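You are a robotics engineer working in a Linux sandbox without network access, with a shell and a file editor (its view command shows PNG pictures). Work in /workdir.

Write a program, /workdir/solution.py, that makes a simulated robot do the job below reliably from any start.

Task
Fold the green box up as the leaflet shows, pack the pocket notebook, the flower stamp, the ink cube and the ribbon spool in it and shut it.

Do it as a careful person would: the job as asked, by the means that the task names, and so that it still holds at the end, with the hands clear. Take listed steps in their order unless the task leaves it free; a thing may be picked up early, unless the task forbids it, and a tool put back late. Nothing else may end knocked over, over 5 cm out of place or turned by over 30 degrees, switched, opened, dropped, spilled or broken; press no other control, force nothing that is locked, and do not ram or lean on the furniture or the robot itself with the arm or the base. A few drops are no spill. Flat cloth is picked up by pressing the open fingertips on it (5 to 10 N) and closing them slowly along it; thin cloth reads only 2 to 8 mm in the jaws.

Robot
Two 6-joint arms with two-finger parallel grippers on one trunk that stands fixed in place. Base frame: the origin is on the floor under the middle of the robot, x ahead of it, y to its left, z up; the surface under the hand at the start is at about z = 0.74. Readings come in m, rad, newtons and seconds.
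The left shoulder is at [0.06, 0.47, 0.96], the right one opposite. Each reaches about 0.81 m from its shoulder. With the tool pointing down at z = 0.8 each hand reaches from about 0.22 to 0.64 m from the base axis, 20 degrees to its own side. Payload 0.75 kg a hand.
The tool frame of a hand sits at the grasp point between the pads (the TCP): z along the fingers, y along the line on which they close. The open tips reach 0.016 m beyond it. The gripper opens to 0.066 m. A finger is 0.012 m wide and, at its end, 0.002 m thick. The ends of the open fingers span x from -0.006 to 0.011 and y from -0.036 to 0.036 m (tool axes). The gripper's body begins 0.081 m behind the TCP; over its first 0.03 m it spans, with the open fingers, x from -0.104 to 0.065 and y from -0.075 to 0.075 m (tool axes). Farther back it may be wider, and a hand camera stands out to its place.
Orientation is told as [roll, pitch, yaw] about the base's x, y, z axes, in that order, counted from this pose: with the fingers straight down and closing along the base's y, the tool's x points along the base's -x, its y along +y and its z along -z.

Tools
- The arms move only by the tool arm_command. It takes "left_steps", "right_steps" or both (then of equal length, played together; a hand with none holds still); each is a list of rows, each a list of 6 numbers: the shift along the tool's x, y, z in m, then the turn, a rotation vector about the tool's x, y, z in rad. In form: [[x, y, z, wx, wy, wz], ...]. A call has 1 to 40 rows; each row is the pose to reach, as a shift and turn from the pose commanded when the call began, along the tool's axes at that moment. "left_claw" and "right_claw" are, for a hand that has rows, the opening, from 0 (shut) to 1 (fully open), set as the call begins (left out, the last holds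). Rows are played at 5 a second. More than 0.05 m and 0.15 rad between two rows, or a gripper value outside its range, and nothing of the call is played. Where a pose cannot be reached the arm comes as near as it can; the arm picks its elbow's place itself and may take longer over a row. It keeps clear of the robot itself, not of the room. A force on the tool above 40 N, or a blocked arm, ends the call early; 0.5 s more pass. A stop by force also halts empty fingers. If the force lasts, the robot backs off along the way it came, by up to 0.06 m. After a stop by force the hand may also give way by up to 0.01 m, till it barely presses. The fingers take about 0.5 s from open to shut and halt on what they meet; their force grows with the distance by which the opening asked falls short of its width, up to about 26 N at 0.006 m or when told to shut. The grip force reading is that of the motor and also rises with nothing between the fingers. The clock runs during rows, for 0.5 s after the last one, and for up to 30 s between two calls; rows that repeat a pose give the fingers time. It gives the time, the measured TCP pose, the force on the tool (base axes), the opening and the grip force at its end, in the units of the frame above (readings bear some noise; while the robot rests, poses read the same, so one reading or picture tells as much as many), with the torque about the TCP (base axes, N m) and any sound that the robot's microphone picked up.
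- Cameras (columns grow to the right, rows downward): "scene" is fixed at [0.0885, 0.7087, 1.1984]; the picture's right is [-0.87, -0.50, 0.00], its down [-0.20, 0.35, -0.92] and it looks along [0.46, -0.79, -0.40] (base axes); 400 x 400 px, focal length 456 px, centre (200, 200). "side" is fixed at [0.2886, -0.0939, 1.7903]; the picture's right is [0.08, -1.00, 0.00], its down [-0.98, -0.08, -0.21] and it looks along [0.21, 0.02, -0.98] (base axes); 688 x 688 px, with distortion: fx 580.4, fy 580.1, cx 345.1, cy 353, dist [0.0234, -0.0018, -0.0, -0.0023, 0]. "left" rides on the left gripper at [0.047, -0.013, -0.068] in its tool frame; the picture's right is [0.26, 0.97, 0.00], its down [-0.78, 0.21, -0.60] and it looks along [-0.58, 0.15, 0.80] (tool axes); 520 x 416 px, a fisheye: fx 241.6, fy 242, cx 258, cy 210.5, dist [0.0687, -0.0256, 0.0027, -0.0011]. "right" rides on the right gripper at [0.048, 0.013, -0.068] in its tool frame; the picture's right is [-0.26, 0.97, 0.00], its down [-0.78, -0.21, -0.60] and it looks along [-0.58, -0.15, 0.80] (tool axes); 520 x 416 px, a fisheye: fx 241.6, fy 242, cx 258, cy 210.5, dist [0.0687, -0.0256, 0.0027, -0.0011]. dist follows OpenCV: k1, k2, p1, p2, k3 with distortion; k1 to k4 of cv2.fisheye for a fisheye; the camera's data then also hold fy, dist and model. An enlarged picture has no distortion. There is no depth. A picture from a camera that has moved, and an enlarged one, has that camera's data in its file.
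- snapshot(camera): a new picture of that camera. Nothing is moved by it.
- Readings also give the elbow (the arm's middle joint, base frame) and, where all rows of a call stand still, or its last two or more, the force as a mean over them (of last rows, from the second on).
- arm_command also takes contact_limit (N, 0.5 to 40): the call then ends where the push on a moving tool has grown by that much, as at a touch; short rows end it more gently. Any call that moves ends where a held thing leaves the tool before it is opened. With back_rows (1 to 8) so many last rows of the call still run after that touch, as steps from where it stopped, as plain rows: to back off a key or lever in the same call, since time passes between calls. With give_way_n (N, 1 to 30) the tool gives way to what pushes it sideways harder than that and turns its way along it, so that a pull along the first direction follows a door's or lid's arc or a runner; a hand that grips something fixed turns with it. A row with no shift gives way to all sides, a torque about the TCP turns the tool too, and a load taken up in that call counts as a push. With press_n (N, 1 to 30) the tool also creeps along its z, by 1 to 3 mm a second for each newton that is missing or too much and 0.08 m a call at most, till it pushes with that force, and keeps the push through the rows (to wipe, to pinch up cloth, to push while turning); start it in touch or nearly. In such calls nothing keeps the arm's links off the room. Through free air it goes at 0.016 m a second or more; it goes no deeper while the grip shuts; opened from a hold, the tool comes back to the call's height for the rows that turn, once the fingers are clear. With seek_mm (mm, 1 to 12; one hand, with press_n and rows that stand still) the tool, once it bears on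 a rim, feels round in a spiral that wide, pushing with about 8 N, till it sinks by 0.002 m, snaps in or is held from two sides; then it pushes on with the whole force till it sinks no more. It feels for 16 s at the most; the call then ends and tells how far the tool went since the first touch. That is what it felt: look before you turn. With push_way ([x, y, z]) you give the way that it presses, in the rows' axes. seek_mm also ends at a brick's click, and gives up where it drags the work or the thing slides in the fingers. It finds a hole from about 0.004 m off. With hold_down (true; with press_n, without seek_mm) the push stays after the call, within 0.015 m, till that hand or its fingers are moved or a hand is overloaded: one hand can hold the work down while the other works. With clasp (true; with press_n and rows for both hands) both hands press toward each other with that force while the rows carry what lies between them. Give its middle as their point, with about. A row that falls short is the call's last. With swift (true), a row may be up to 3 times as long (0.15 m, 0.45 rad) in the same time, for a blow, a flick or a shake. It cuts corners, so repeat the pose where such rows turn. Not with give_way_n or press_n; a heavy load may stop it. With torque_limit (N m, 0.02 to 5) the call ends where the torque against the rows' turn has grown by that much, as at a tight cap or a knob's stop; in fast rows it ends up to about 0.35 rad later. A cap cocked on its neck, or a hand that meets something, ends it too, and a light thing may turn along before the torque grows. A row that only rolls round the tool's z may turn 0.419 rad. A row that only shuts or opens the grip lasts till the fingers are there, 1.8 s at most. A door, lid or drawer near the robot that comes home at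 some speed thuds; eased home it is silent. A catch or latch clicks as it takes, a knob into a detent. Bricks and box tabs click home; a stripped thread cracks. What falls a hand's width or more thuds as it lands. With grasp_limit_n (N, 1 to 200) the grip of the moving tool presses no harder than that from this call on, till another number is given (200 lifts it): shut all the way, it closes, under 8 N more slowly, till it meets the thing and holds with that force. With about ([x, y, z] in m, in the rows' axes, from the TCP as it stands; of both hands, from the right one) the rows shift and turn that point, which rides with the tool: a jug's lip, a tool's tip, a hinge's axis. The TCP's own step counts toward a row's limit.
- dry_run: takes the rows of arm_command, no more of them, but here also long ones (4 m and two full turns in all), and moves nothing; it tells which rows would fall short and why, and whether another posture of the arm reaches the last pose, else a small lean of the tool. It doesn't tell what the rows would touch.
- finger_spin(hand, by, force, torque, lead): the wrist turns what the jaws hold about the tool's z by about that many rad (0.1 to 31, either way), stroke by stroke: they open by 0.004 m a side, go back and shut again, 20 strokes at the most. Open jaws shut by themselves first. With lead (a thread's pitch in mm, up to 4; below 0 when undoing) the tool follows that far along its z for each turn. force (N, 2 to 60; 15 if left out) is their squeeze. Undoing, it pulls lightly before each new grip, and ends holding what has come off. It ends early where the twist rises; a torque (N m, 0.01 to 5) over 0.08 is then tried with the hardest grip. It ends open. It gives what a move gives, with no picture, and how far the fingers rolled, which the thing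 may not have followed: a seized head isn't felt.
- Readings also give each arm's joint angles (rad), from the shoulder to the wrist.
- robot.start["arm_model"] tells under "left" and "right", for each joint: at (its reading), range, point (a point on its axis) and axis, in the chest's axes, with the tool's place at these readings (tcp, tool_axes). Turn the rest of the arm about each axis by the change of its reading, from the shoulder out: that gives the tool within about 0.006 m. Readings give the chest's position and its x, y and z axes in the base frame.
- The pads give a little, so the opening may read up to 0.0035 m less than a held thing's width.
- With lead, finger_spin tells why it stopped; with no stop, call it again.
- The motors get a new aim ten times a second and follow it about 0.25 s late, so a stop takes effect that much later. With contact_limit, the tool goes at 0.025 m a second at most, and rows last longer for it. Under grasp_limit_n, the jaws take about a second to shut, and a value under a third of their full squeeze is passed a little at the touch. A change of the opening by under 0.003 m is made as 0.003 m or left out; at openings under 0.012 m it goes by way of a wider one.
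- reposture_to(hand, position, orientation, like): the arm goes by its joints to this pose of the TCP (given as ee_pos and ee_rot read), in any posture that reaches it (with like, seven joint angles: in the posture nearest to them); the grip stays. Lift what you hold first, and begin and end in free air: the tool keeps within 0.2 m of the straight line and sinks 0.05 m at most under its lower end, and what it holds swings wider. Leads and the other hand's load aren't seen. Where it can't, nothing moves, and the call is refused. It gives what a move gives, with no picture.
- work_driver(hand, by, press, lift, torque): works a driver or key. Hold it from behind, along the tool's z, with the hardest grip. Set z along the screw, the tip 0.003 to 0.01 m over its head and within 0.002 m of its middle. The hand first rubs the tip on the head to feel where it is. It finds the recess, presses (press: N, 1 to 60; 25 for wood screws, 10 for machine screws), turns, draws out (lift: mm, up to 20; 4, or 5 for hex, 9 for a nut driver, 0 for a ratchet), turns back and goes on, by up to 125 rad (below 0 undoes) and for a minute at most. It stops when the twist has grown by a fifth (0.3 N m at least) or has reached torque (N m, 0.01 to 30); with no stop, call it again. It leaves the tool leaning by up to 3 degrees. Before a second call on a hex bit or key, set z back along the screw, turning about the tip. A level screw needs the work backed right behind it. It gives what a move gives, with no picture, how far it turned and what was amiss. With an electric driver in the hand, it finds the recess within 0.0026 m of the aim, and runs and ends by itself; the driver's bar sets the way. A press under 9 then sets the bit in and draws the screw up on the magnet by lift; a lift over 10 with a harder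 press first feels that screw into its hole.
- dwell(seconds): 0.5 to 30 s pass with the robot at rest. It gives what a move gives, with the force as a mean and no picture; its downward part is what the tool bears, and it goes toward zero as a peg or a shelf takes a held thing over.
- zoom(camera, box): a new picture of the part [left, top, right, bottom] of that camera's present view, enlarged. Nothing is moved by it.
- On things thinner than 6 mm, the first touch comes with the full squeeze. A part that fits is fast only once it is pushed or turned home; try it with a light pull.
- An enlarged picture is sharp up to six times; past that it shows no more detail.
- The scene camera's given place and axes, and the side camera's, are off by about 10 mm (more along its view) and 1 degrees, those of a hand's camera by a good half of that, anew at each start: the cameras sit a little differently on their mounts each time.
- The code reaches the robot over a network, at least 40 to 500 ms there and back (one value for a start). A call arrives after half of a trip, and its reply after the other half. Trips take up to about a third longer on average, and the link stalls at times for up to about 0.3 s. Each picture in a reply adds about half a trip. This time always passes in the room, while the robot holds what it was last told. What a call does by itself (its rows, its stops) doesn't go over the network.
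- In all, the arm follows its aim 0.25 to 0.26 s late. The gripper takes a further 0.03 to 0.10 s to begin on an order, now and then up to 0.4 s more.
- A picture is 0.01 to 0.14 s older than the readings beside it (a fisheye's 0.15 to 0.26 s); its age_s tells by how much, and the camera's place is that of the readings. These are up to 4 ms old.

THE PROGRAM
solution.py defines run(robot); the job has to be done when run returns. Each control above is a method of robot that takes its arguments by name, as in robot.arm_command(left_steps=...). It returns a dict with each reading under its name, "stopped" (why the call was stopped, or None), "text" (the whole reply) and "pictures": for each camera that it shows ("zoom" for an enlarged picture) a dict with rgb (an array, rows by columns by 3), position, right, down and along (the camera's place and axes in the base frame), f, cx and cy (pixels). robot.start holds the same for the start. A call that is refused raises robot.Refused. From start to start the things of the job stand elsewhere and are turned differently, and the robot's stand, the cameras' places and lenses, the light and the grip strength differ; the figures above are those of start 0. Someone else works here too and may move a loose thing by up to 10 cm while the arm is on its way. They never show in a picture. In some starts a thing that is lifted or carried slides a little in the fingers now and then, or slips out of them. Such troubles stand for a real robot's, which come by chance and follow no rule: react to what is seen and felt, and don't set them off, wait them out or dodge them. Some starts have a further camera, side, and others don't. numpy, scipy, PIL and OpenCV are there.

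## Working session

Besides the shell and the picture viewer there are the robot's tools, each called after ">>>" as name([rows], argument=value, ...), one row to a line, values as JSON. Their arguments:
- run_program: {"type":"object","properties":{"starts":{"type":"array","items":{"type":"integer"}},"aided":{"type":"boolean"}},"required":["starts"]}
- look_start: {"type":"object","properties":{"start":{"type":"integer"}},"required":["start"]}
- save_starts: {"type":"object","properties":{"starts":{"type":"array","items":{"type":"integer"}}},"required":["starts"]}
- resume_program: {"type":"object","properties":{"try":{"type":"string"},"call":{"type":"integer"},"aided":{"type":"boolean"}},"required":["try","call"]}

Start 0 reads:
clock: 0.0
left_ee_pos: [0.2791, 0.0724, 1.0559]
left_ee_rot: [0.016, 0.009, -0.005]
left_force: [0.7, 0.4, 1.3]
left_wrist_torque: [-0.04, -0.03, -0.01]
left_width: 0.066
left_gripper_force: 0.1
left_joint angles: [1.066, 0.353, 0.0, 1.101, 0.0, 1.705, 1.061]
left_elbow: [0.1369, 0.3298, 1.221]
right_ee_pos: [0.3676, -0.1977, 1.0319]
right_ee_rot: [-0.01, 0.012, 0.005]
right_force: [0.0, -0.2, -0.5]
right_wrist_torque: [-0.01, -0.01, 0.0]
right_width: 0.066
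right_gripper_force: 0.1
right_joint angles: [0.724, 0.187, 0.0, 1.424, 0.0, 1.546, 0.719]
right_elbow: [0.1461, -0.394, 1.2439]
chest position: [0.0001, -0.0001, 0.9599]
chest axes: [[1.0, -0.0002, 0.0], [0.0002, 1.0, 0.0], [0.0, 0.0, 1.0]]
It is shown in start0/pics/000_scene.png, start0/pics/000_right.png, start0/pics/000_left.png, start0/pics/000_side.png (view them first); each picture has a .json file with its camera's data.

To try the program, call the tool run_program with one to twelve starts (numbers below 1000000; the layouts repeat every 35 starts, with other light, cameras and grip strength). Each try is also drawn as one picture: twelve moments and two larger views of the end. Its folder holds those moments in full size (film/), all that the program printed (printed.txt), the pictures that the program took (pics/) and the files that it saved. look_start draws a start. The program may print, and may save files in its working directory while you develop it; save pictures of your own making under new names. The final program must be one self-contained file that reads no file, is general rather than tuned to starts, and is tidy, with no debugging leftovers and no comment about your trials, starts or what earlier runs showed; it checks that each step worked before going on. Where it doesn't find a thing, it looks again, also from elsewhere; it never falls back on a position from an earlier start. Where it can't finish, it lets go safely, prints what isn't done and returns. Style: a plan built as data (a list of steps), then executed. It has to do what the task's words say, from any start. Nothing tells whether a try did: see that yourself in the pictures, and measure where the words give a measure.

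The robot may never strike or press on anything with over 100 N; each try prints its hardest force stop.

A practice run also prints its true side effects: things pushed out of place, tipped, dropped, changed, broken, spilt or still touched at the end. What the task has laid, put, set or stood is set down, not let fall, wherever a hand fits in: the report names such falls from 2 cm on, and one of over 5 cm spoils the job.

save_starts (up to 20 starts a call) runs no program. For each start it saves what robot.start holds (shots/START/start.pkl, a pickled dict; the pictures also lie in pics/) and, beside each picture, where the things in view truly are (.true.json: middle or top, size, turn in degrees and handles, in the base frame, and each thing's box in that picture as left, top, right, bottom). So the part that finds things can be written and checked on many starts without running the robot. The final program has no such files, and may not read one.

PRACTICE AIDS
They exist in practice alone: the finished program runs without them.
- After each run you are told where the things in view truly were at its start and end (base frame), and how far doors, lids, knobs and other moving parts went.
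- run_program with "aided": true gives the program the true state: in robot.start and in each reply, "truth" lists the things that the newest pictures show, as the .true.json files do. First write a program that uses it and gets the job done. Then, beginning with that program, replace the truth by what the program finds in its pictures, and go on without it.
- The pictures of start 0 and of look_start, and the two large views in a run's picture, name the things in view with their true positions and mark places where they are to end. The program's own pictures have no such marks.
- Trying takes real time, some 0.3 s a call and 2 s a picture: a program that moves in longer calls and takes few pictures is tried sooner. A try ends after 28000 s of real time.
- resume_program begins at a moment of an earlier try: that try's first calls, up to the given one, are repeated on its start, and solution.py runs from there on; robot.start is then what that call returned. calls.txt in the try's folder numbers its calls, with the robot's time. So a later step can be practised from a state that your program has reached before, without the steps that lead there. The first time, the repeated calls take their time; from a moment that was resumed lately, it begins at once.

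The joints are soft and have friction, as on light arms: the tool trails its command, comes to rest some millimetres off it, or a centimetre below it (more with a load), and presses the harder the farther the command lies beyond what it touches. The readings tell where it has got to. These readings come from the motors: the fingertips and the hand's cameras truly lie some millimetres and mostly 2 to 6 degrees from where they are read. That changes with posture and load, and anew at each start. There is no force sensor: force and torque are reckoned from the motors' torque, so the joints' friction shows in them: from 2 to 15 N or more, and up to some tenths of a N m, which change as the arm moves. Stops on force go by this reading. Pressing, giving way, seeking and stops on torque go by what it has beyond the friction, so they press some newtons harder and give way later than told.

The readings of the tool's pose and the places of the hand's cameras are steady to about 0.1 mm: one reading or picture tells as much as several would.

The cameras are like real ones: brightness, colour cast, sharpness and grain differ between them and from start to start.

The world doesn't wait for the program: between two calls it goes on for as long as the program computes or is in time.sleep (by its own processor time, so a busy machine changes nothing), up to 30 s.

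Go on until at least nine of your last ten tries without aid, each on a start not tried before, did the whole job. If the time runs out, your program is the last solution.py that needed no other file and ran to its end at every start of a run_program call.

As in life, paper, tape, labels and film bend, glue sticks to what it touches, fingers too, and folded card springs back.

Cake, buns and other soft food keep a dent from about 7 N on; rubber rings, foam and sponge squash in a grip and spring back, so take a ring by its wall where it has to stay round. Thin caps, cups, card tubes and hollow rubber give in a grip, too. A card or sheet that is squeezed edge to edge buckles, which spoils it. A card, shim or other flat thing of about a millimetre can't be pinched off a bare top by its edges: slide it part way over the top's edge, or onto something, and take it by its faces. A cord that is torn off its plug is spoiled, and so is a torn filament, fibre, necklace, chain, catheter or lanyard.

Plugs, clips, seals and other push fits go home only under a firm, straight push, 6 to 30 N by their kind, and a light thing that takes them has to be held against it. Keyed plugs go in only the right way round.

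```bash
cd /workdir; ls -laR . | head -50; nproc; free -g; python3 -c "import numpy, scipy, cv2, PIL; print(numpy.__version__, scipy.__version__, cv2.__version__, PIL.__version__)"; python3 --version
```

```text
.:
total 16
drwxr-xr-x  4 agent agent 4096 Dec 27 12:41 .
drwxr-xr-x 22 root  root  4096 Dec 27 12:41 ..
drwxr-xr-x  2 agent agent 4096 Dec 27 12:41 pics
drwxr-xr-x  3 agent agent 4096 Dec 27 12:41 start0

./pics:
total 8
drwxr-xr-x 2 agent agent 4096 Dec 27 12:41 .
drwxr-xr-x 4 agent agent 4096 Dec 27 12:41 ..

./start0:
total 12
drwxr-xr-x 3 agent agent 4096 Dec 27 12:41 .
drwxr-xr-x 4 agent agent 4096 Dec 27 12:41 ..
drwxr-xr-x 2 agent agent 4096 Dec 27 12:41 pics

./start0/pics:
total 1596
drwxr-xr-x 2 agent agent   4096 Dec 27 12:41 .
drwxr-xr-x 3 agent agent   4096 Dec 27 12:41 ..
-rw-r--r-- 1 agent agent    273 Jan  1  1970 000_left.json
-rw-r--r-- 1 agent agent 289320 Jan  1  1970 000_left.png
-rw-r--r-- 1 agent agent    276 Jan  1  1970 000_right.json
-rw-r--r-- 1 agent agent 346731 Jan  1  1970 000_right.png
-rw-r--r-- 1 agent agent    198 Jan  1  1970 000_scene.json
-rw-r--r-- 1 agent agent 280160 Jan  1  1970 000_scene.png
-rw-r--r-- 1 agent agent    275 Jan  1  1970 000_side.json
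-rw-r--r-- 1 agent agent 685188 Jan  1  1970 000_side.png
2
               total        used        free      shared  buff/cache   available
Mem:               3           0           3           0           0           3
Swap:              0           0           0
2.3.5 1.16.1 4.12.0 12.3.0
Python 3.13.15
```

View /workdir/start0/pics/000_scene.png

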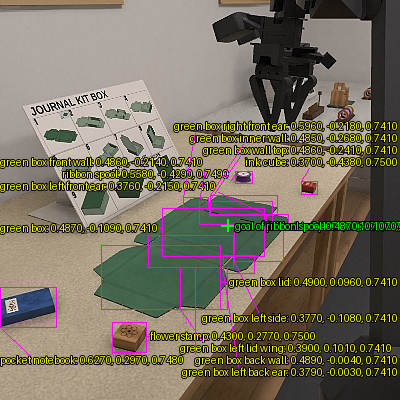

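View /workdir/start0/pics/000_side.png

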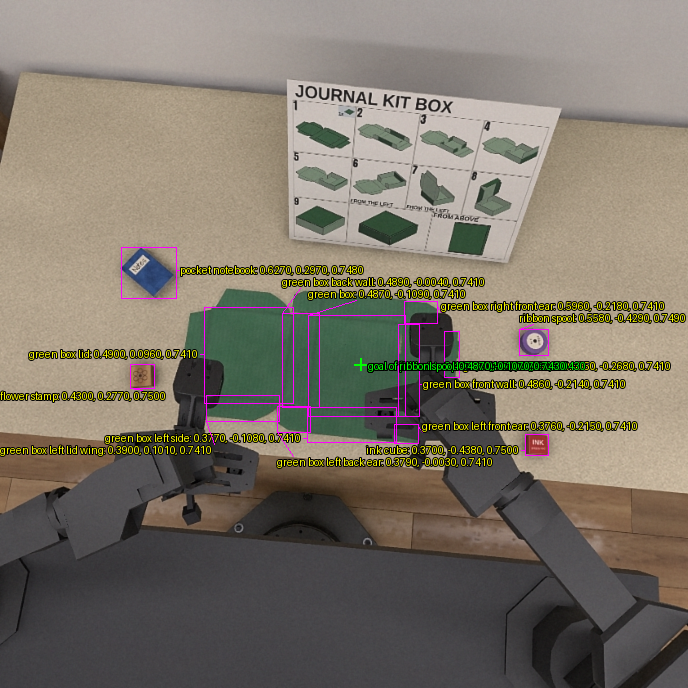

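View /workdir/start0/pics/000_left.png

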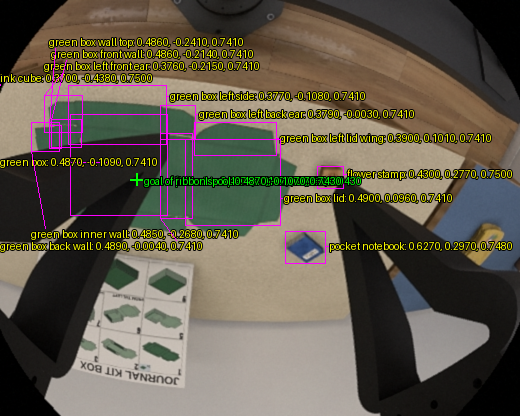

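View /workdir/start0/pics/000_right.png

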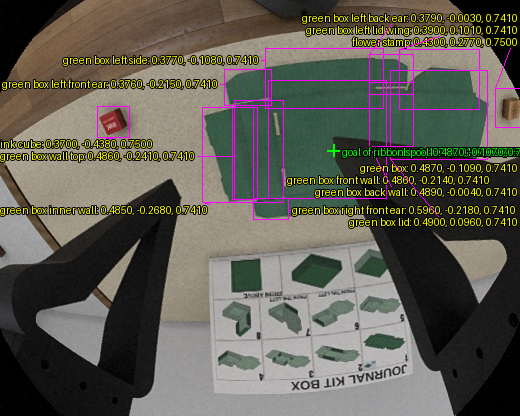

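>>> save_starts(starts=[0,1,2,3,4,5,6,7,8,9,10,11,12,13,14,15,16,17,18,19])

```text
shots/0: start.pkl, pics/000_scene.true.json, pics/000_right.true.json, pics/000_left.true.json, pics/000_side.true.json
shots/1: start.pkl, pics/000_scene.true.json, pics/000_right.true.json, pics/000_left.true.json, pics/000_side.true.json
shots/2: start.pkl, pics/000_scene.true.json, pics/000_right.true.json, pics/000_left.true.json, pics/000_side.true.json
shots/3: start.pkl, pics/000_scene.true.json, pics/000_right.true.json, pics/000_left.true.json, pics/000_side.true.json
shots/4: start.pkl, pics/000_scene.true.json, pics/000_right.true.json, pics/000_left.true.json, pics/000_side.true.json
shots/5: start.pkl, pics/000_scene.true.json, pics/000_right.true.json, pics/000_left.true.json, pics/000_side.true.json
shots/6: start.pkl, pics/000_scene.true.json, pics/000_right.true.json, pics/000_left.true.json, pics/000_side.true.json
shots/7: start.pkl, pics/000_scene.true.json, pics/000_right.true.json, pics/000_left.true.json, pics/000_side.true.json
shots/8: start.pkl, pics/000_scene.true.json, pics/000_right.true.json, pics/000_left.true.json, pics/000_side.true.json
shots/9: start.pkl, pics/000_scene.true.json, pics/000_right.true.json, pics/000_left.true.json, pics/000_side.true.json
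shots/10: start.pkl, pics/000_scene.true.json, pics/000_right.true.json, pics/000_left.true.json, pics/000_side.true.json
shots/11: start.pkl, pics/000_scene.true.json, pics/000_right.true.json, pics/000_left.true.json, pics/000_side.true.json
shots/12: start.pkl, pics/000_scene.true.json, pics/000_right.true.json, pics/000_left.true.json, pics/000_side.true.json
shots/13: start.pkl, pics/000_scene.true.json, pics/000_right.true.json, pics/000_left.true.json, pics/000_side.true.json
shots/14: start.pkl, pics/000_scene.true.json, pics/000_right.true.json, pics/000_left.true.json, pics/000_side.true.json
shots/15: start.pkl, pics/000_scene.true.json, pics/000_right.true.json, pics/000_left.true.json, pics/000_side.true.json
shots/16: start.pkl, pics/000_scene.true.json, pics/000_right.true.json, pics/000_left.true.json, pics/000_side.true.json
shots/17: start.pkl, pics/000_scene.true.json, pics/000_right.true.json, pics/000_left.true.json, pics/000_side.true.json
shots/18: start.pkl, pics/000_scene.true.json, pics/000_right.true.json, pics/000_left.true.json, pics/000_side.true.json
shots/19: start.pkl, pics/000_scene.true.json, pics/000_right.true.json, pics/000_left.true.json, pics/000_side.true.json
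```

```bash
cd /workdir; cat start0/pics/*.json; echo; ls -R shots | head -40
```

```text
{"position": [0.232, 0.0594, 1.1243], "right": [-0.252, 0.9675, 0.0181], "down": [0.7816, 0.1926, 0.5933], "along": [0.5706, 0.1637, -0.8048], "f": 241.6, "cx": 258.0, "cy": 210.5, "fy": 242.0, "dist": [0.0687, -0.0256, 0.0027, -0.0011], "model": "fisheye", "age_s": 0.241}{"position": [0.3214, -0.1838, 1.0997], "right": [0.2499, 0.9682, -0.0121], "down": [0.7837, -0.1949, 0.5896], "along": [0.5686, -0.1569, -0.8076], "f": 241.6, "cx": 258.0, "cy": 210.5, "fy": 242.0, "dist": [0.0687, -0.0256, 0.0027, -0.0011], "model": "fisheye", "age_s": 0.2}{"position": [0.0885, 0.7087, 1.1984], "right": [-0.8656, -0.5008, 0.0], "down": [-0.1998, 0.3454, -0.9169], "along": [0.4592, -0.7937, -0.399], "f": 456.0, "cx": 200.0, "cy": 200.0, "age_s": 0.049}{"position": [0.2886, -0.0939, 1.7903], "right": [0.0827, -0.9966, 0.0], "down": [-0.9751, -0.081, -0.2063], "along": [0.2056, 0.0171, -0.9785], "f": 580.4, "cx": 345.1, "cy": 353.0, "fy": 580.1, "dist": [0.0234, -0.0018, -0.0, -0.0023, 0], "model": "radial", "age_s": 0.084}
shots:
0
1
10
11
12
13
14
15
16
17
18
19
2
3
4
5
6
7
8
9

shots/0:
pics
start.pkl

shots/0/pics:
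000_left.json
000_left.png
000_left.true.json
000_right.json
000_right.png
000_right.true.json
000_scene.json
000_scene.png
000_scene.true.json
000_side.json
000_side.png
000_side.true.json
```

```bash
cd /workdir; cat shots/0/pics/000_side.true.json; echo; python3 -c "
import pickle
s=pickle.load(open('shots/0/start.pkl','rb'))
for k,v in s.items():
    if k=='pictures':
        for c,p in v.items(): print(c,{a:(b if a!='rgb' else b.shape) for a,b in p.items()})
    else: print(k,repr(v))
"
```

```text
{"time_s": 0.0, "things": [{"name": "green box", "centre": [0.487, -0.109, 0.741], "size": [0.173, 0.163, 0.003], "yaw": -1.0, "tilt": 0, "foot_top_z": [0.74, 0.743], "box": [308, 315, 405, 416]}, {"name": "pocket notebook", "centre": [0.627, 0.297, 0.748], "size": [0.055, 0.085, 0.016], "yaw": -35.0, "tilt": 0, "foot_top_z": [0.74, 0.756], "box": [121, 247, 176, 298]}, {"name": "green box inside", "top": [0.487, -0.107, 0.743], "size": [0.146, 0.126], "yaw": -1.0}, {"name": "flower stamp", "centre": [0.43, 0.277, 0.75], "size": [0.038, 0.038, 0.02], "yaw": 10.0, "tilt": 0, "foot_top_z": [0.74, 0.76], "box": [130, 364, 154, 388]}, {"name": "ink cube", "centre": [0.37, -0.438, 0.75], "size": [0.034, 0.034, 0.02], "yaw": -88.0, "tilt": 0, "foot_top_z": [0.74, 0.76], "box": [525, 434, 548, 455]}, {"name": "ribbon spool", "centre": [0.558, -0.429, 0.749], "size": [0.046, 0.046, 0.018], "yaw": -169.0, "tilt": 0, "foot_top_z": [0.74, 0.758], "box": [519, 329, 548, 355]}, {"name": "green box left front ear", "centre": [0.376, -0.215, 0.741], "handles": [[0.385, -0.238, 0.741]], "moves": "turns", "axis": [-1.0, 0.01, 0.0], "pivot": [0.376, -0.186, 0.741], "now": -0.0, "shut_open": [90.0, 0.0], "box": [394, 424, 418, 443]}, {"name": "green box left side", "centre": [0.377, -0.108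, 0.741], "moves": "turns", "axis": [0.01, 1.0, 0.0], "pivot": [0.401, -0.108, 0.741], "now": 0.0, "shut_open": [90.0, 0.0], "box": [307, 407, 396, 442]}, {"name": "green box front wall", "centre": [0.486, -0.214, 0.741], "moves": "turns", "axis": [-1.0, 0.01, 0.0], "pivot": [0.486, -0.191, 0.741], "now": -0.0, "shut_open": [90.0, 0.0], "box": [398, 324, 419, 416]}, {"name": "green box wall top", "centre": [0.486, -0.241, 0.741], "moves": "turns", "axis": [-1.0, 0.01, 0.0], "pivot": [0.486, -0.238, 0.741], "now": -0.0, "shut_open": [90.0, 0.0]}, {"name": "green box inner wall", "centre": [0.485, -0.268, 0.741], "handles": [[0.485, -0.283, 0.741]], "moves": "turns", "axis": [-1.0, 0.01, 0.0], "pivot": [0.486, -0.244, 0.741], "now": 0.0, "shut_open": [90.0, 0.0], "box": [444, 331, 459, 377]}, {"name": "green box left lid wing", "centre": [0.39, 0.101, 0.741], "handles": [[0.377, 0.111, 0.741]], "moves": "turns", "axis": [0.01, 1.0, 0.0], "pivot": [0.408, 0.097, 0.741], "now": 0.0, "shut_open": [90.0, 0.0], "box": [206, 395, 279, 421]}, {"name": "green box left back ear", "centre": [0.379, -0.003, 0.741], "handles": [[0.388, 0.017, 0.741]], "moves": "turns", "axis": [1.0, -0.01, 0.0], "pivot": [0.378, -0.029, 0.741], "now": 0.0, "shut_open": [90.0, 0.0], "box": [277, 406, 310, 432]}, {"name": "green box back wall", "centre": [0.489, -0.004, 0.741], "moves": "turns", "axis": [1.0, -0.01, 0.0], "pivot": [0.488, -0.028, 0.741], "now": -0.0, "shut_open": [90.0, 0.0], "box": [282, 313, 319, 407]}, {"name": "green box right front ear", "centre": [0.596, -0.218, 0.741], "handles": [[0.591, -0.241, 0.741]], "moves": "turns", "axis": [-1.0, 0.01, 0.0], "pivot": [0.597, -0.189, 0.741], "now": -0.0, "shut_open": [90.0, 0.0], "box": [404, 301, 437, 323]}, {"name": "green box lid", "centre":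 [0.49, 0.096, 0.741], "moves": "turns", "axis": [1.0, -0.01, 0.0], "pivot": [0.489, 0.019, 0.741], "now": 0.0, "shut_open": [90.0, 0.0], "box": [204, 307, 293, 403]}]}
stopped None
text 'clock: 0.0\nleft_ee_pos: [0.2791, 0.0724, 1.0559]\nleft_ee_rot: [0.016, 0.009, -0.005]\nleft_force: [0.7, 0.4, 1.3]\nleft_wrist_torque: [-0.04, -0.03, -0.01]\nleft_width: 0.066\nleft_gripper_force: 0.1\nleft_joint angles: [1.066, 0.353, 0.0, 1.101, 0.0, 1.705, 1.061]\nleft_elbow: [0.1369, 0.3298, 1.221]\nright_ee_pos: [0.3676, -0.1977, 1.0319]\nright_ee_rot: [-0.01, 0.012, 0.005]\nright_force: [0.0, -0.2, -0.5]\nright_wrist_torque: [-0.01, -0.01, 0.0]\nright_width: 0.066\nright_gripper_force: 0.1\nright_joint angles: [0.724, 0.187, 0.0, 1.424, 0.0, 1.546, 0.719]\nright_elbow: [0.1461, -0.394, 1.2439]\nchest position: [0.0001, -0.0001, 0.9599]\nchest axes: [[1.0, -0.0002, 0.0], [0.0002, 1.0, 0.0], [0.0, 0.0, 1.0]]'
clock 0.0
left_ee_pos [0.2791, 0.0724, 1.0559]
left_ee_rot [0.016, 0.009, -0.005]
left_force [0.7, 0.4, 1.3]
left_wrist_torque [-0.04, -0.03, -0.01]
left_width 0.066
left_gripper_force 0.1
left_joint angles [1.066, 0.353, 0.0, 1.101, 0.0, 1.705, 1.061]
left_elbow [0.1369, 0.3298, 1.221]
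right_ee_pos [0.3676, -0.1977, 1.0319]
right_ee_rot [-0.01, 0.012, 0.005]
right_force [0.0, -0.2, -0.5]
right_wrist_torque [-0.01, -0.01, 0.0]
right_width 0.066
right_gripper_force 0.1
right_joint angles [0.724, 0.187, 0.0, 1.424, 0.0, 1.546, 0.719]
right_elbow [0.1461, -0.394, 1.2439]
chest position [0.0001, -0.0001, 0.9599]
chest axes [[1.0, -0.0002, 0.0], [0.0002, 1.0, 0.0], [0.0, 0.0, 1.0]]
scene {'position': array([0.0885, 0.7087, 1.1984]), 'right': array([-0.8656, -0.5008,  0.    ]), 'down': array([-0.1998,  0.3454, -0.9169]), 'along': array([ 0.4592, -0.7937, -0.399 ]), 'f': 456.0, 'cx': 200.0, 'cy': 200.0, 'age_s': 0.049, 'rgb': (400, 400, 3)}
right {'position': array([ 0.3214, -0.1838,  1.0997]), 'right': array([ 0.2499,  0.9682, -0.0121]), 'down': array([ 0.7837, -0.1949,  0.5896]), 'along': array([ 0.5686, -0.1569, -0.8076]), 'f': 241.6, 'cx': 258.0, 'cy': 210.5, 'fy': 242.0, 'dist': array([ 0.0687, -0.0256,  0.0027, -0.0011]), 'model': 'fisheye', 'age_s': 0.2, 'rgb': (416, 520, 3)}
left {'position': array([0.232 , 0.0594, 1.1243]), 'right': array([-0.252 ,  0.9675,  0.0181]), 'down': array([0.7816, 0.1926, 0.5933]), 'along': array([ 0.5706,  0.1637, -0.8048]), 'f': 241.6, 'cx': 258.0, 'cy': 210.5, 'fy': 242.0, 'dist': array([ 0.0687, -0.0256,  0.0027, -0.0011]), 'model': 'fisheye', 'age_s': 0.241, 'rgb': (416, 520, 3)}
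side {'position': array([ 0.2886, -0.0939,  1.7903]), 'right': array([ 0.0827, -0.9966,  0.    ]), 'down': array([-0.9751, -0.081 , -0.2063]), 'along': array([ 0.2056,  0.0171, -0.9785]), 'f': 580.4, 'cx': 345.1, 'cy': 353.0, 'fy': 580.1, 'dist': array([ 0.0234, -0.0018, -0.    , -0.0023,  0.    ]), 'model': 'radial', 'age_s': 0.084, 'rgb': (688, 688, 3)}
arm_model {'left': {'at': [1.06675, 0.35343, 0.0, 1.1013, 0.00052, 1.70554, 1.06151], 'range': [[-3.05433, 3.05433], [-1.81514, 1.22173], [0.0, 0.0], [0.03491, 3.10669], [-3.05433, 3.05433], [-1.8326, 2.19911], [-3.05433, 3.05433]], 'point': [[0.06, 0.47, -0.048], [0.06, 0.47, 0.0], [0.06, 0.47, 0.0], [0.1371, 0.3302, 0.2609], [0.2331, 0.1562, 0.284], [0.281, 0.0693, 0.2956], [0.2801, 0.0709, 0.1909]], 'axis': [[0.0, 0.0, -1.0], [0.8756, 0.483, 0.0], [0.0, 0.0, 0.0], [0.8756, 0.483, 0.0], [-0.4797, 0.8697, -0.1158], [0.8757, 0.4829, -0.0005], [0.0095, -0.0161, 0.9998]], 'slides': [False, False, False, False, False, False, False], 'tcp': [0.2792, 0.0725, 0.0959], 'tool_axes': [[-1.0, 0.0044, 0.0087], [0.0045, 0.9999, 0.0161], [-0.0087, 0.0161, -0.9998]]}, 'right': {'at': [0.72466, 0.18745, 0.0, 1.42349, 0.00087, 1.54689, 0.7182], 'range': [[-3.05433, 3.05433], [-1.81514, 1.22173], [0.0, 0.0], [0.03491, 3.10669], [-3.05433, 3.05433], [-1.8326, 2.19911], [-3.05433, 3.05433]], 'point': [[0.06, -0.47, -0.0481], [0.06, -0.47, 0.0], [0.06, -0.47, 0.0], [0.1457, -0.3942, 0.2837], [0.2953, -0.2617, 0.2757], [0.3701, -0.1955, 0.2717], [0.3688, -0.1965, 0.1669]], 'axis': [[0.0, 0.0, 1.0], [-0.6628, 0.7488, 0.0], [0.0, 0.0, 0.0], [-0.6628, 0.7488, 0.0], [0.7482, 0.6623, -0.04], [-0.6628, 0.7488, 0.0008], [-0.0127, -0.0101, -0.9999]], 'slides': [False, False, False, False, False, False, False], 'tcp': [0.3677, -0.1975, 0.0719], 'tool_axes':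 [[-0.9999, -0.0055, 0.0119], [-0.0056, 0.9999, -0.01], [-0.0119, -0.0101, -0.9999]]}}
```

>>> save_starts(starts=[20,21,22,23,24,25,26,27,28,29,30,31,32,33,34])

```text
shots/20: start.pkl, pics/000_scene.true.json, pics/000_right.true.json, pics/000_left.true.json, pics/000_side.true.json
shots/21: start.pkl, pics/000_scene.true.json, pics/000_right.true.json, pics/000_left.true.json, pics/000_side.true.json
shots/22: start.pkl, pics/000_scene.true.json, pics/000_right.true.json, pics/000_left.true.json, pics/000_side.true.json
shots/23: start.pkl, pics/000_scene.true.json, pics/000_right.true.json, pics/000_left.true.json, pics/000_side.true.json
shots/24: start.pkl, pics/000_scene.true.json, pics/000_right.true.json, pics/000_left.true.json, pics/000_side.true.json
shots/25: start.pkl, pics/000_scene.true.json, pics/000_right.true.json, pics/000_left.true.json, pics/000_side.true.json
shots/26: start.pkl, pics/000_scene.true.json, pics/000_right.true.json, pics/000_left.true.json, pics/000_side.true.json
shots/27: start.pkl, pics/000_scene.true.json, pics/000_right.true.json, pics/000_left.true.json, pics/000_side.true.json
shots/28: start.pkl, pics/000_scene.true.json, pics/000_right.true.json, pics/000_left.true.json, pics/000_side.true.json
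shots/29: start.pkl, pics/000_scene.true.json, pics/000_right.true.json, pics/000_left.true.json, pics/000_side.true.json
shots/30: start.pkl, pics/000_scene.true.json, pics/000_right.true.json, pics/000_left.true.json, pics/000_side.true.json
shots/31: start.pkl, pics/000_scene.true.json, pics/000_right.true.json, pics/000_left.true.json, pics/000_side.true.json
shots/32: start.pkl, pics/000_scene.true.json, pics/000_right.true.json, pics/000_left.true.json, pics/000_side.true.json
shots/33: start.pkl, pics/000_scene.true.json, pics/000_right.true.json, pics/000_left.true.json, pics/000_side.true.json
shots/34: start.pkl, pics/000_scene.true.json, pics/000_right.true.json, pics/000_left.true.json, pics/000_side.true.json
```

```bash
cd /workdir; mkdir -p dev; cat > dev/tab.py <<'E'
import json,glob,pickle
import numpy as np
def things(s):
    d={}
    for f in glob.glob(f'/workdir/shots/{s}/pics/*.true.json'):
        for t in json.load(open(f))['things']: d.setdefault(t['name'],t)
    return d
if __name__=='__main__':
  for s in range(35):
    d=things(s); st=pickle.load(open(f'/workdir/shots/{s}/start.pkl','rb'))
    b=d['green box']
    print(s,list(st['pictures']),b['centre'],b['size'],b['yaw'], 'chest',st['chest position'])
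    for n,t in d.items():
        if not n.startswith('green box'): print('     ',n,t.get('centre'),t.get('size'),t.get('yaw'))
E
python3 dev/tab.py
```

```text
0 ['scene', 'right', 'left', 'side'] [0.487, -0.109, 0.741] [0.173, 0.163, 0.003] -1.0 chest [0.0001, -0.0001, 0.9599]
      pocket notebook [0.627, 0.297, 0.748] [0.055, 0.085, 0.016] -35.0
      flower stamp [0.43, 0.277, 0.75] [0.038, 0.038, 0.02] 10.0
      ink cube [0.37, -0.438, 0.75] [0.034, 0.034, 0.02] -88.0
      ribbon spool [0.558, -0.429, 0.749] [0.046, 0.046, 0.018] -169.0
1 ['scene', 'right', 'left', 'side'] [0.408, -0.031, 0.741] [0.173, 0.163, 0.003] 31.0 chest [-0.0, -0.0001, 0.96]
      pocket notebook [0.575, 0.264, 0.748] [0.055, 0.085, 0.016] 57.0
      flower stamp [0.51, 0.414, 0.75] [0.038, 0.038, 0.02] 90.0
      ink cube [0.26, -0.429, 0.75] [0.034, 0.034, 0.02] -89.0
      ribbon spool [0.278, -0.313, 0.749] [0.046, 0.046, 0.018] -107.0
2 ['scene', 'right', 'left', 'side'] [0.414, -0.011, 0.741] [0.173, 0.163, 0.003] -153.0 chest [-0.0, -0.0001, 0.96]
      pocket notebook [0.523, 0.348, 0.748] [0.055, 0.085, 0.016] -67.0
      flower stamp [0.306, 0.419, 0.75] [0.038, 0.038, 0.02] 101.0
      ink cube [0.567, -0.36, 0.75] [0.034, 0.034, 0.02] -135.0
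      ribbon spool [0.344, -0.246, 0.749] [0.046, 0.046, 0.018] 75.0
3 ['scene', 'right', 'left', 'side'] [0.462, -0.072, 0.741] [0.173, 0.163, 0.003] 12.0 chest [-0.0, 0.0, 0.96]
      pocket notebook [0.426, 0.448, 0.748] [0.055, 0.085, 0.016] 172.0
      flower stamp [0.415, 0.306, 0.75] [0.038, 0.038, 0.02] 11.0
      ink cube [0.36, -0.3, 0.75] [0.034, 0.034, 0.02] -139.0
      ribbon spool [0.518, -0.426, 0.749] [0.046, 0.046, 0.018] -167.0
4 ['scene', 'right', 'left', 'side'] [0.376, 0.078, 0.741] [0.173, 0.163, 0.003] -25.0 chest [-0.0, -0.0001, 0.96]
      pocket notebook [0.374, 0.525, 0.748] [0.055, 0.085, 0.016] -80.0
      flower stamp [0.266, 0.381, 0.75] [0.038, 0.038, 0.02] -55.0
      ink cube [0.441, -0.264, 0.75] [0.034, 0.034, 0.02] -150.0
      ribbon spool [0.516, -0.4, 0.749] [0.046, 0.046, 0.018] 168.0
5 ['scene', 'right', 'left', 'side'] [0.38, -0.008, 0.741] [0.173, 0.163, 0.003] 0.0 chest [0.0001, 0.0002, 0.96]
      pocket notebook [0.552, 0.345, 0.748] [0.055, 0.085, 0.016] 19.0
      flower stamp [0.398, 0.36, 0.75] [0.038, 0.038, 0.02] -117.0
      ink cube [0.56, -0.299, 0.75] [0.034, 0.034, 0.02] -78.0
      ribbon spool [0.672, -0.304, 0.749] [0.046, 0.046, 0.018] 83.0
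6 ['scene', 'right', 'left', 'side'] [0.373, 0.016, 0.741] [0.173, 0.163, 0.003] 7.0 chest [-0.0, -0.0, 0.9601]
      pocket notebook [0.545, 0.439, 0.748] [0.055, 0.085, 0.016] -158.0
      flower stamp [0.572, 0.281, 0.75] [0.038, 0.038, 0.02] 140.0
      ink cube [0.414, -0.248, 0.75] [0.034, 0.034, 0.02] 19.0
      ribbon spool [0.275, -0.329, 0.749] [0.046, 0.046, 0.018] -33.0
7 ['scene', 'right', 'left', 'side'] [0.462, -0.037, 0.741] [0.173, 0.163, 0.003] -4.0 chest [0.0001, 0.0, 0.96]
      pocket notebook [0.285, 0.377, 0.748] [0.055, 0.085, 0.016] -162.0
      flower stamp [0.296, 0.283, 0.75] [0.038, 0.038, 0.02] -102.0
      ink cube [0.397, -0.499, 0.75] [0.034, 0.034, 0.02] -6.0
      ribbon spool [0.438, -0.427, 0.749] [0.046, 0.046, 0.018] -84.0
8 ['scene', 'right', 'left', 'side'] [0.386, -0.045, 0.741] [0.173, 0.163, 0.003] 20.0 chest [0.0, 0.0002, 0.9601]
      pocket notebook [0.438, 0.3, 0.748] [0.055, 0.085, 0.016] -119.0
      flower stamp [0.521, 0.425, 0.75] [0.038, 0.038, 0.02] -165.0
      ink cube [0.503, -0.246, 0.75] [0.034, 0.034, 0.02] 58.0
      ribbon spool [0.41, -0.453, 0.749] [0.046, 0.046, 0.018] 160.0
9 ['scene', 'right', 'left', 'side'] [0.423, -0.082, 0.741] [0.173, 0.163, 0.003] 28.0 chest [0.0001, -0.0003, 0.9602]
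      pocket notebook [0.442, 0.391, 0.748] [0.055, 0.085, 0.016] 133.0
      flower stamp [0.479, 0.257, 0.75] [0.038, 0.038, 0.02] 83.0
      ink cube [0.405, -0.335, 0.75] [0.034, 0.034, 0.02] 59.0
      ribbon spool [0.318, -0.37, 0.749] [0.046, 0.046, 0.018] 48.0
10 ['scene', 'right', 'left', 'side'] [0.456, 0.056, 0.741] [0.173, 0.163, 0.003] 170.0 chest [0.0001, -0.0001, 0.96]
      pocket notebook [0.279, 0.148, 0.748] [0.055, 0.085, 0.016] -95.0
      flower stamp [0.452, 0.357, 0.75] [0.038, 0.038, 0.02] -49.0
      ink cube [0.598, -0.301, 0.75] [0.034, 0.034, 0.02] 87.0
      ribbon spool [0.29, -0.305, 0.749] [0.046, 0.046, 0.018] 136.0
11 ['scene', 'right', 'left', 'side'] [0.361, -0.136, 0.741] [0.173, 0.163, 0.003] 2.0 chest [0.0001, -0.0002, 0.9602]
      pocket notebook [0.471, 0.218, 0.748] [0.055, 0.085, 0.016] 30.0
      flower stamp [0.387, 0.245, 0.75] [0.038, 0.038, 0.02] -81.0
      ink cube [0.453, -0.46, 0.75] [0.034, 0.034, 0.02] 59.0
      ribbon spool [0.544, -0.391, 0.749] [0.046, 0.046, 0.018] 82.0
12 ['scene', 'right', 'left', 'side'] [0.324, 0.016, 0.741] [0.173, 0.163, 0.003] 27.0 chest [0.0, 0.0001, 0.96]
      pocket notebook [0.334, 0.406, 0.748] [0.055, 0.085, 0.016] 33.0
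      flower stamp [0.435, 0.269, 0.75] [0.038, 0.038, 0.02] 91.0
      ink cube [0.474, -0.249, 0.75] [0.034, 0.034, 0.02] -18.0
      ribbon spool [0.349, -0.246, 0.749] [0.046, 0.046, 0.018] -158.0
13 ['scene', 'right', 'left', 'side'] [0.363, 0.111, 0.741] [0.173, 0.163, 0.003] 22.0 chest [-0.0, -0.0001, 0.96]
      pocket notebook [0.607, 0.393, 0.748] [0.055, 0.085, 0.016] -58.0
      flower stamp [0.456, 0.327, 0.75] [0.038, 0.038, 0.02] -171.0
      ink cube [0.473, -0.201, 0.75] [0.034, 0.034, 0.02] -179.0
      ribbon spool [0.458, -0.364, 0.749] [0.046, 0.046, 0.018] -149.0
14 ['scene', 'right', 'left', 'side'] [0.312, -0.069, 0.741] [0.173, 0.163, 0.003] -174.0 chest [0.0001, 0.0001, 0.96]
      pocket notebook [0.444, 0.236, 0.748] [0.055, 0.085, 0.016] -159.0
      flower stamp [0.572, 0.359, 0.75] [0.038, 0.038, 0.02] 143.0
      ink cube [0.454, -0.394, 0.75] [0.034, 0.034, 0.02] 53.0
      ribbon spool [0.358, -0.458, 0.749] [0.046, 0.046, 0.018] 135.0
15 ['scene', 'right', 'left', 'side'] [0.481, 0.023, 0.741] [0.173, 0.163, 0.003] -15.0 chest [-0.0, 0.0, 0.9601]
      pocket notebook [0.452, 0.424, 0.748] [0.055, 0.085, 0.016] -33.0
      flower stamp [0.37, 0.27, 0.75] [0.038, 0.038, 0.02] 34.0
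      ink cube [0.45, -0.376, 0.75] [0.034, 0.034, 0.02] 180.0
      ribbon spool [0.606, -0.302, 0.749] [0.046, 0.046, 0.018] 69.0
16 ['scene', 'right', 'left', 'side'] [0.422, -0.018, 0.741] [0.173, 0.163, 0.003] -30.0 chest [-0.0, -0.0, 0.96]
      pocket notebook [0.362, 0.28, 0.748] [0.055, 0.085, 0.016] 135.0
      flower stamp [0.523, 0.361, 0.75] [0.038, 0.038, 0.02] -163.0
      ink cube [0.466, -0.474, 0.75] [0.034, 0.034, 0.02] 38.0
      ribbon spool [0.373, -0.315, 0.749] [0.046, 0.046, 0.018] 37.0
17 ['scene', 'right', 'left', 'side'] [0.366, 0.009, 0.741] [0.173, 0.163, 0.003] -156.0 chest [0.0002, -0.0, 0.96]
      pocket notebook [0.381, 0.294, 0.748] [0.055, 0.085, 0.016] 117.0
      flower stamp [0.279, 0.305, 0.75] [0.038, 0.038, 0.02] 172.0
      ink cube [0.563, -0.361, 0.75] [0.034, 0.034, 0.02] -69.0
      ribbon spool [0.325, -0.445, 0.749] [0.046, 0.046, 0.018] 32.0
18 ['scene', 'right', 'left', 'side'] [0.416, -0.033, 0.741] [0.173, 0.163, 0.003] -162.0 chest [-0.0001, -0.0, 0.9598]
      pocket notebook [0.667, 0.279, 0.748] [0.055, 0.085, 0.016] -53.0
      flower stamp [0.356, 0.264, 0.75] [0.038, 0.038, 0.02] 179.0
      ink cube [0.282, -0.275, 0.75] [0.034, 0.034, 0.02] -150.0
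      ribbon spool [0.656, -0.444, 0.749] [0.046, 0.046, 0.018] -92.0
19 ['scene', 'right', 'left', 'side'] [0.286, -0.124, 0.741] [0.173, 0.163, 0.003] 2.0 chest [0.0, -0.0002, 0.9599]
      pocket notebook [0.33, 0.373, 0.748] [0.055, 0.085, 0.016] 119.0
      flower stamp [0.435, 0.229, 0.75] [0.038, 0.038, 0.02] 45.0
      ink cube [0.517, -0.314, 0.75] [0.034, 0.034, 0.02] -147.0
      ribbon spool [0.425, -0.369, 0.749] [0.046, 0.046, 0.018] 111.0
20 ['scene', 'right', 'left', 'side'] [0.462, -0.135, 0.741] [0.173, 0.163, 0.003] 9.0 chest [-0.0001, 0.0001, 0.9601]
      pocket notebook [0.451, 0.277, 0.748] [0.055, 0.085, 0.016] 62.0
      flower stamp [0.534, 0.379, 0.75] [0.038, 0.038, 0.02] 16.0
      ink cube [0.514, -0.417, 0.75] [0.034, 0.034, 0.02] -77.0
      ribbon spool [0.686, -0.487, 0.749] [0.046, 0.046, 0.018] 166.0
21 ['scene', 'right', 'left', 'side'] [0.364, -0.06, 0.741] [0.173, 0.163, 0.003] -17.0 chest [-0.0002, 0.0, 0.96]
      pocket notebook [0.431, 0.342, 0.748] [0.055, 0.085, 0.016] -105.0
      flower stamp [0.432, 0.459, 0.75] [0.038, 0.038, 0.02] -43.0
      ink cube [0.416, -0.31, 0.75] [0.034, 0.034, 0.02] 71.0
      ribbon spool [0.584, -0.393, 0.749] [0.046, 0.046, 0.018] 60.0
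22 ['scene', 'right', 'left', 'side'] [0.337, -0.133, 0.741] [0.173, 0.163, 0.003] 29.0 chest [0.0, -0.0001, 0.9601]
      pocket notebook [0.366, 0.324, 0.748] [0.055, 0.085, 0.016] 19.0
      flower stamp [0.29, 0.2, 0.75] [0.038, 0.038, 0.02] -4.0
      ink cube [0.256, -0.353, 0.75] [0.034, 0.034, 0.02] -158.0
      ribbon spool [0.428, -0.369, 0.749] [0.046, 0.046, 0.018] -48.0
23 ['scene', 'right', 'left', 'side'] [0.46, 0.202, 0.741] [0.173, 0.163, 0.003] 166.0 chest [-0.0001, -0.0001, 0.9599]
      pocket notebook [0.336, 0.552, 0.748] [0.055, 0.085, 0.016] -100.0
      flower stamp [0.264, 0.331, 0.75] [0.038, 0.038, 0.02] 171.0
      ink cube [0.341, -0.353, 0.75] [0.034, 0.034, 0.02] 53.0
      ribbon spool [0.343, -0.23, 0.749] [0.046, 0.046, 0.018] 56.0
24 ['scene', 'right', 'left', 'side'] [0.284, 0.22, 0.741] [0.173, 0.163, 0.003] -158.0 chest [-0.0, -0.0001, 0.96]
      pocket notebook [0.274, 0.479, 0.748] [0.055, 0.085, 0.016] -16.0
      flower stamp [0.377, 0.463, 0.75] [0.038, 0.038, 0.02] -51.0
      ink cube [0.284, -0.145, 0.75] [0.034, 0.034, 0.02] 100.0
      ribbon spool [0.37, -0.243, 0.749] [0.046, 0.046, 0.018] 45.0
25 ['scene', 'right', 'left', 'side'] [0.421, 0.032, 0.741] [0.173, 0.163, 0.003] 17.0 chest [-0.0001, 0.0001, 0.9602]
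      pocket notebook [0.582, 0.4, 0.748] [0.055, 0.085, 0.016] -66.0
      flower stamp [0.573, 0.228, 0.75] [0.038, 0.038, 0.02] 178.0
      ink cube [0.604, -0.466, 0.75] [0.034, 0.034, 0.02] 146.0
      ribbon spool [0.439, -0.338, 0.749] [0.046, 0.046, 0.018] 6.0
26 ['scene', 'right', 'left', 'side'] [0.435, 0.084, 0.741] [0.173, 0.163, 0.003] -25.0 chest [0.0, -0.0001, 0.96]
      pocket notebook [0.297, 0.479, 0.748] [0.055, 0.085, 0.016] 120.0
      flower stamp [0.438, 0.458, 0.75] [0.038, 0.038, 0.02] 112.0
      ink cube [0.431, -0.285, 0.75] [0.034, 0.034, 0.02] 144.0
      ribbon spool [0.356, -0.242, 0.749] [0.046, 0.046, 0.018] 103.0
27 ['scene', 'right', 'left', 'side'] [0.402, -0.125, 0.741] [0.173, 0.163, 0.003] -19.0 chest [0.0001, 0.0001, 0.9599]
      pocket notebook [0.302, 0.14, 0.748] [0.055, 0.085, 0.016] -23.0
      flower stamp [0.36, 0.322, 0.75] [0.038, 0.038, 0.02] -30.0
      ink cube [0.399, -0.39, 0.75] [0.034, 0.034, 0.02] 145.0
      ribbon spool [0.478, -0.398, 0.749] [0.046, 0.046, 0.018] -11.0
28 ['scene', 'right', 'left', 'side'] [0.443, -0.07, 0.741] [0.173, 0.163, 0.003] -9.0 chest [0.0002, 0.0001, 0.96]
      pocket notebook [0.247, 0.379, 0.748] [0.055, 0.085, 0.016] -100.0
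      flower stamp [0.226, 0.24, 0.75] [0.038, 0.038, 0.02] -166.0
      ink cube [0.23, -0.429, 0.75] [0.034, 0.034, 0.02] 38.0
      ribbon spool [0.316, -0.374, 0.749] [0.046, 0.046, 0.018] 111.0
29 ['scene', 'right', 'left', 'side'] [0.406, -0.152, 0.741] [0.173, 0.163, 0.003] 39.0 chest [-0.0001, 0.0001, 0.9601]
      pocket notebook [0.473, 0.162, 0.748] [0.055, 0.085, 0.016] -116.0
      flower stamp [0.396, 0.365, 0.75] [0.038, 0.038, 0.02] -117.0
      ink cube [0.323, -0.348, 0.75] [0.034, 0.034, 0.02] -117.0
      ribbon spool [0.398, -0.407, 0.749] [0.046, 0.046, 0.018] -37.0
30 ['scene', 'right', 'left', 'side'] [0.4, -0.056, 0.741] [0.173, 0.163, 0.003] 42.0 chest [0.0, -0.0001, 0.9598]
      pocket notebook [0.301, 0.384, 0.748] [0.055, 0.085, 0.016] -167.0
      flower stamp [0.467, 0.3, 0.75] [0.038, 0.038, 0.02] -77.0
      ink cube [0.543, -0.376, 0.75] [0.034, 0.034, 0.02] 71.0
      ribbon spool [0.438, -0.307, 0.749] [0.046, 0.046, 0.018] -100.0
31 ['scene', 'right', 'left', 'side'] [0.421, -0.15, 0.741] [0.173, 0.163, 0.003] 8.0 chest [-0.0002, -0.0, 0.96]
      pocket notebook [0.44, 0.251, 0.748] [0.055, 0.085, 0.016] -59.0
      flower stamp [0.523, 0.352, 0.75] [0.038, 0.038, 0.02] 54.0
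      ink cube [0.327, -0.439, 0.75] [0.034, 0.034, 0.02] -134.0
      ribbon spool [0.444, -0.395, 0.749] [0.046, 0.046, 0.018] -139.0
32 ['scene', 'right', 'left', 'side'] [0.41, 0.154, 0.741] [0.173, 0.163, 0.003] -11.0 chest [-0.0001, 0.0, 0.96]
      pocket notebook [0.597, 0.552, 0.748] [0.055, 0.085, 0.016] -105.0
      flower stamp [0.687, 0.296, 0.75] [0.038, 0.038, 0.02] 118.0
      ink cube [0.429, -0.323, 0.75] [0.034, 0.034, 0.02] 155.0
      ribbon spool [0.432, -0.14, 0.749] [0.046, 0.046, 0.018] 78.0
33 ['scene', 'right', 'left', 'side'] [0.436, -0.004, 0.741] [0.173, 0.163, 0.003] 25.0 chest [0.0002, -0.0001, 0.9601]
      pocket notebook [0.529, 0.308, 0.748] [0.055, 0.085, 0.016] -36.0
      flower stamp [0.418, 0.423, 0.75] [0.038, 0.038, 0.02] -44.0
      ink cube [0.328, -0.406, 0.75] [0.034, 0.034, 0.02] 24.0
      ribbon spool [0.394, -0.305, 0.749] [0.046, 0.046, 0.018] 89.0
34 ['scene', 'right', 'left', 'side'] [0.331, 0.099, 0.741] [0.173, 0.163, 0.003] -138.0 chest [0.0, 0.0, 0.96]
      pocket notebook [0.286, 0.367, 0.748] [0.055, 0.085, 0.016] 100.0
      flower stamp [0.418, 0.325, 0.75] [0.038, 0.038, 0.02] -40.0
      ink cube [0.292, -0.333, 0.75] [0.034, 0.034, 0.02] 120.0
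      ribbon spool [0.56, -0.212, 0.749] [0.046, 0.046, 0.018] -139.0
      leaflet [0.645, 0.175, 0.873] [0.42, 0.193, 0.265] -76.0
```

```bash
cd /workdir; cat > dev/mont.py <<'E'
import sys,cv2,numpy as np
def mont(files,cols,w,out,labels=None):
    ims=[]
    for i,f in enumerate(files):
        im=cv2.imread(f) if isinstance(f,str) else f
        if im is None: im=np.zeros((100,100,3),np.uint8)
        im=cv2.resize(im,(w,int(w*im.shape[0]/im.shape[1])),interpolation=cv2.INTER_AREA if im.shape[1]>w else cv2.INTER_CUBIC)
        lab=labels[i] if labels else (f.split('/')[-1] if isinstance(f,str) else str(i))
        cv2.putText(im,lab,(3,14),0,0.5,(0,255,255),1)
        ims.append(im)
    h=max(i.shape[0] for i in ims)
    ims=[np.pad(i,((0,h-i.shape[0]),(0,0),(0,0))) for i in ims]
    while len(ims)%cols: ims.append(np.zeros_like(ims[0]))
    cv2.imwrite(out,np.vstack([np.hstack(ims[i:i+cols]) for i in range(0,len(ims),cols)]))
if __name__=='__main__':
    mont(sys.argv[4:],int(sys.argv[2]),int(sys.argv[3]),sys.argv[1])
E
python3 -c "
import sys; sys.path.insert(0,'dev')
from mont import mont
mont([f'shots/{s}/pics/000_scene.png' for s in range(20)],5,400,'dev/m.png',[str(s) for s in range(20)])
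"
```

```text
(no output)
```

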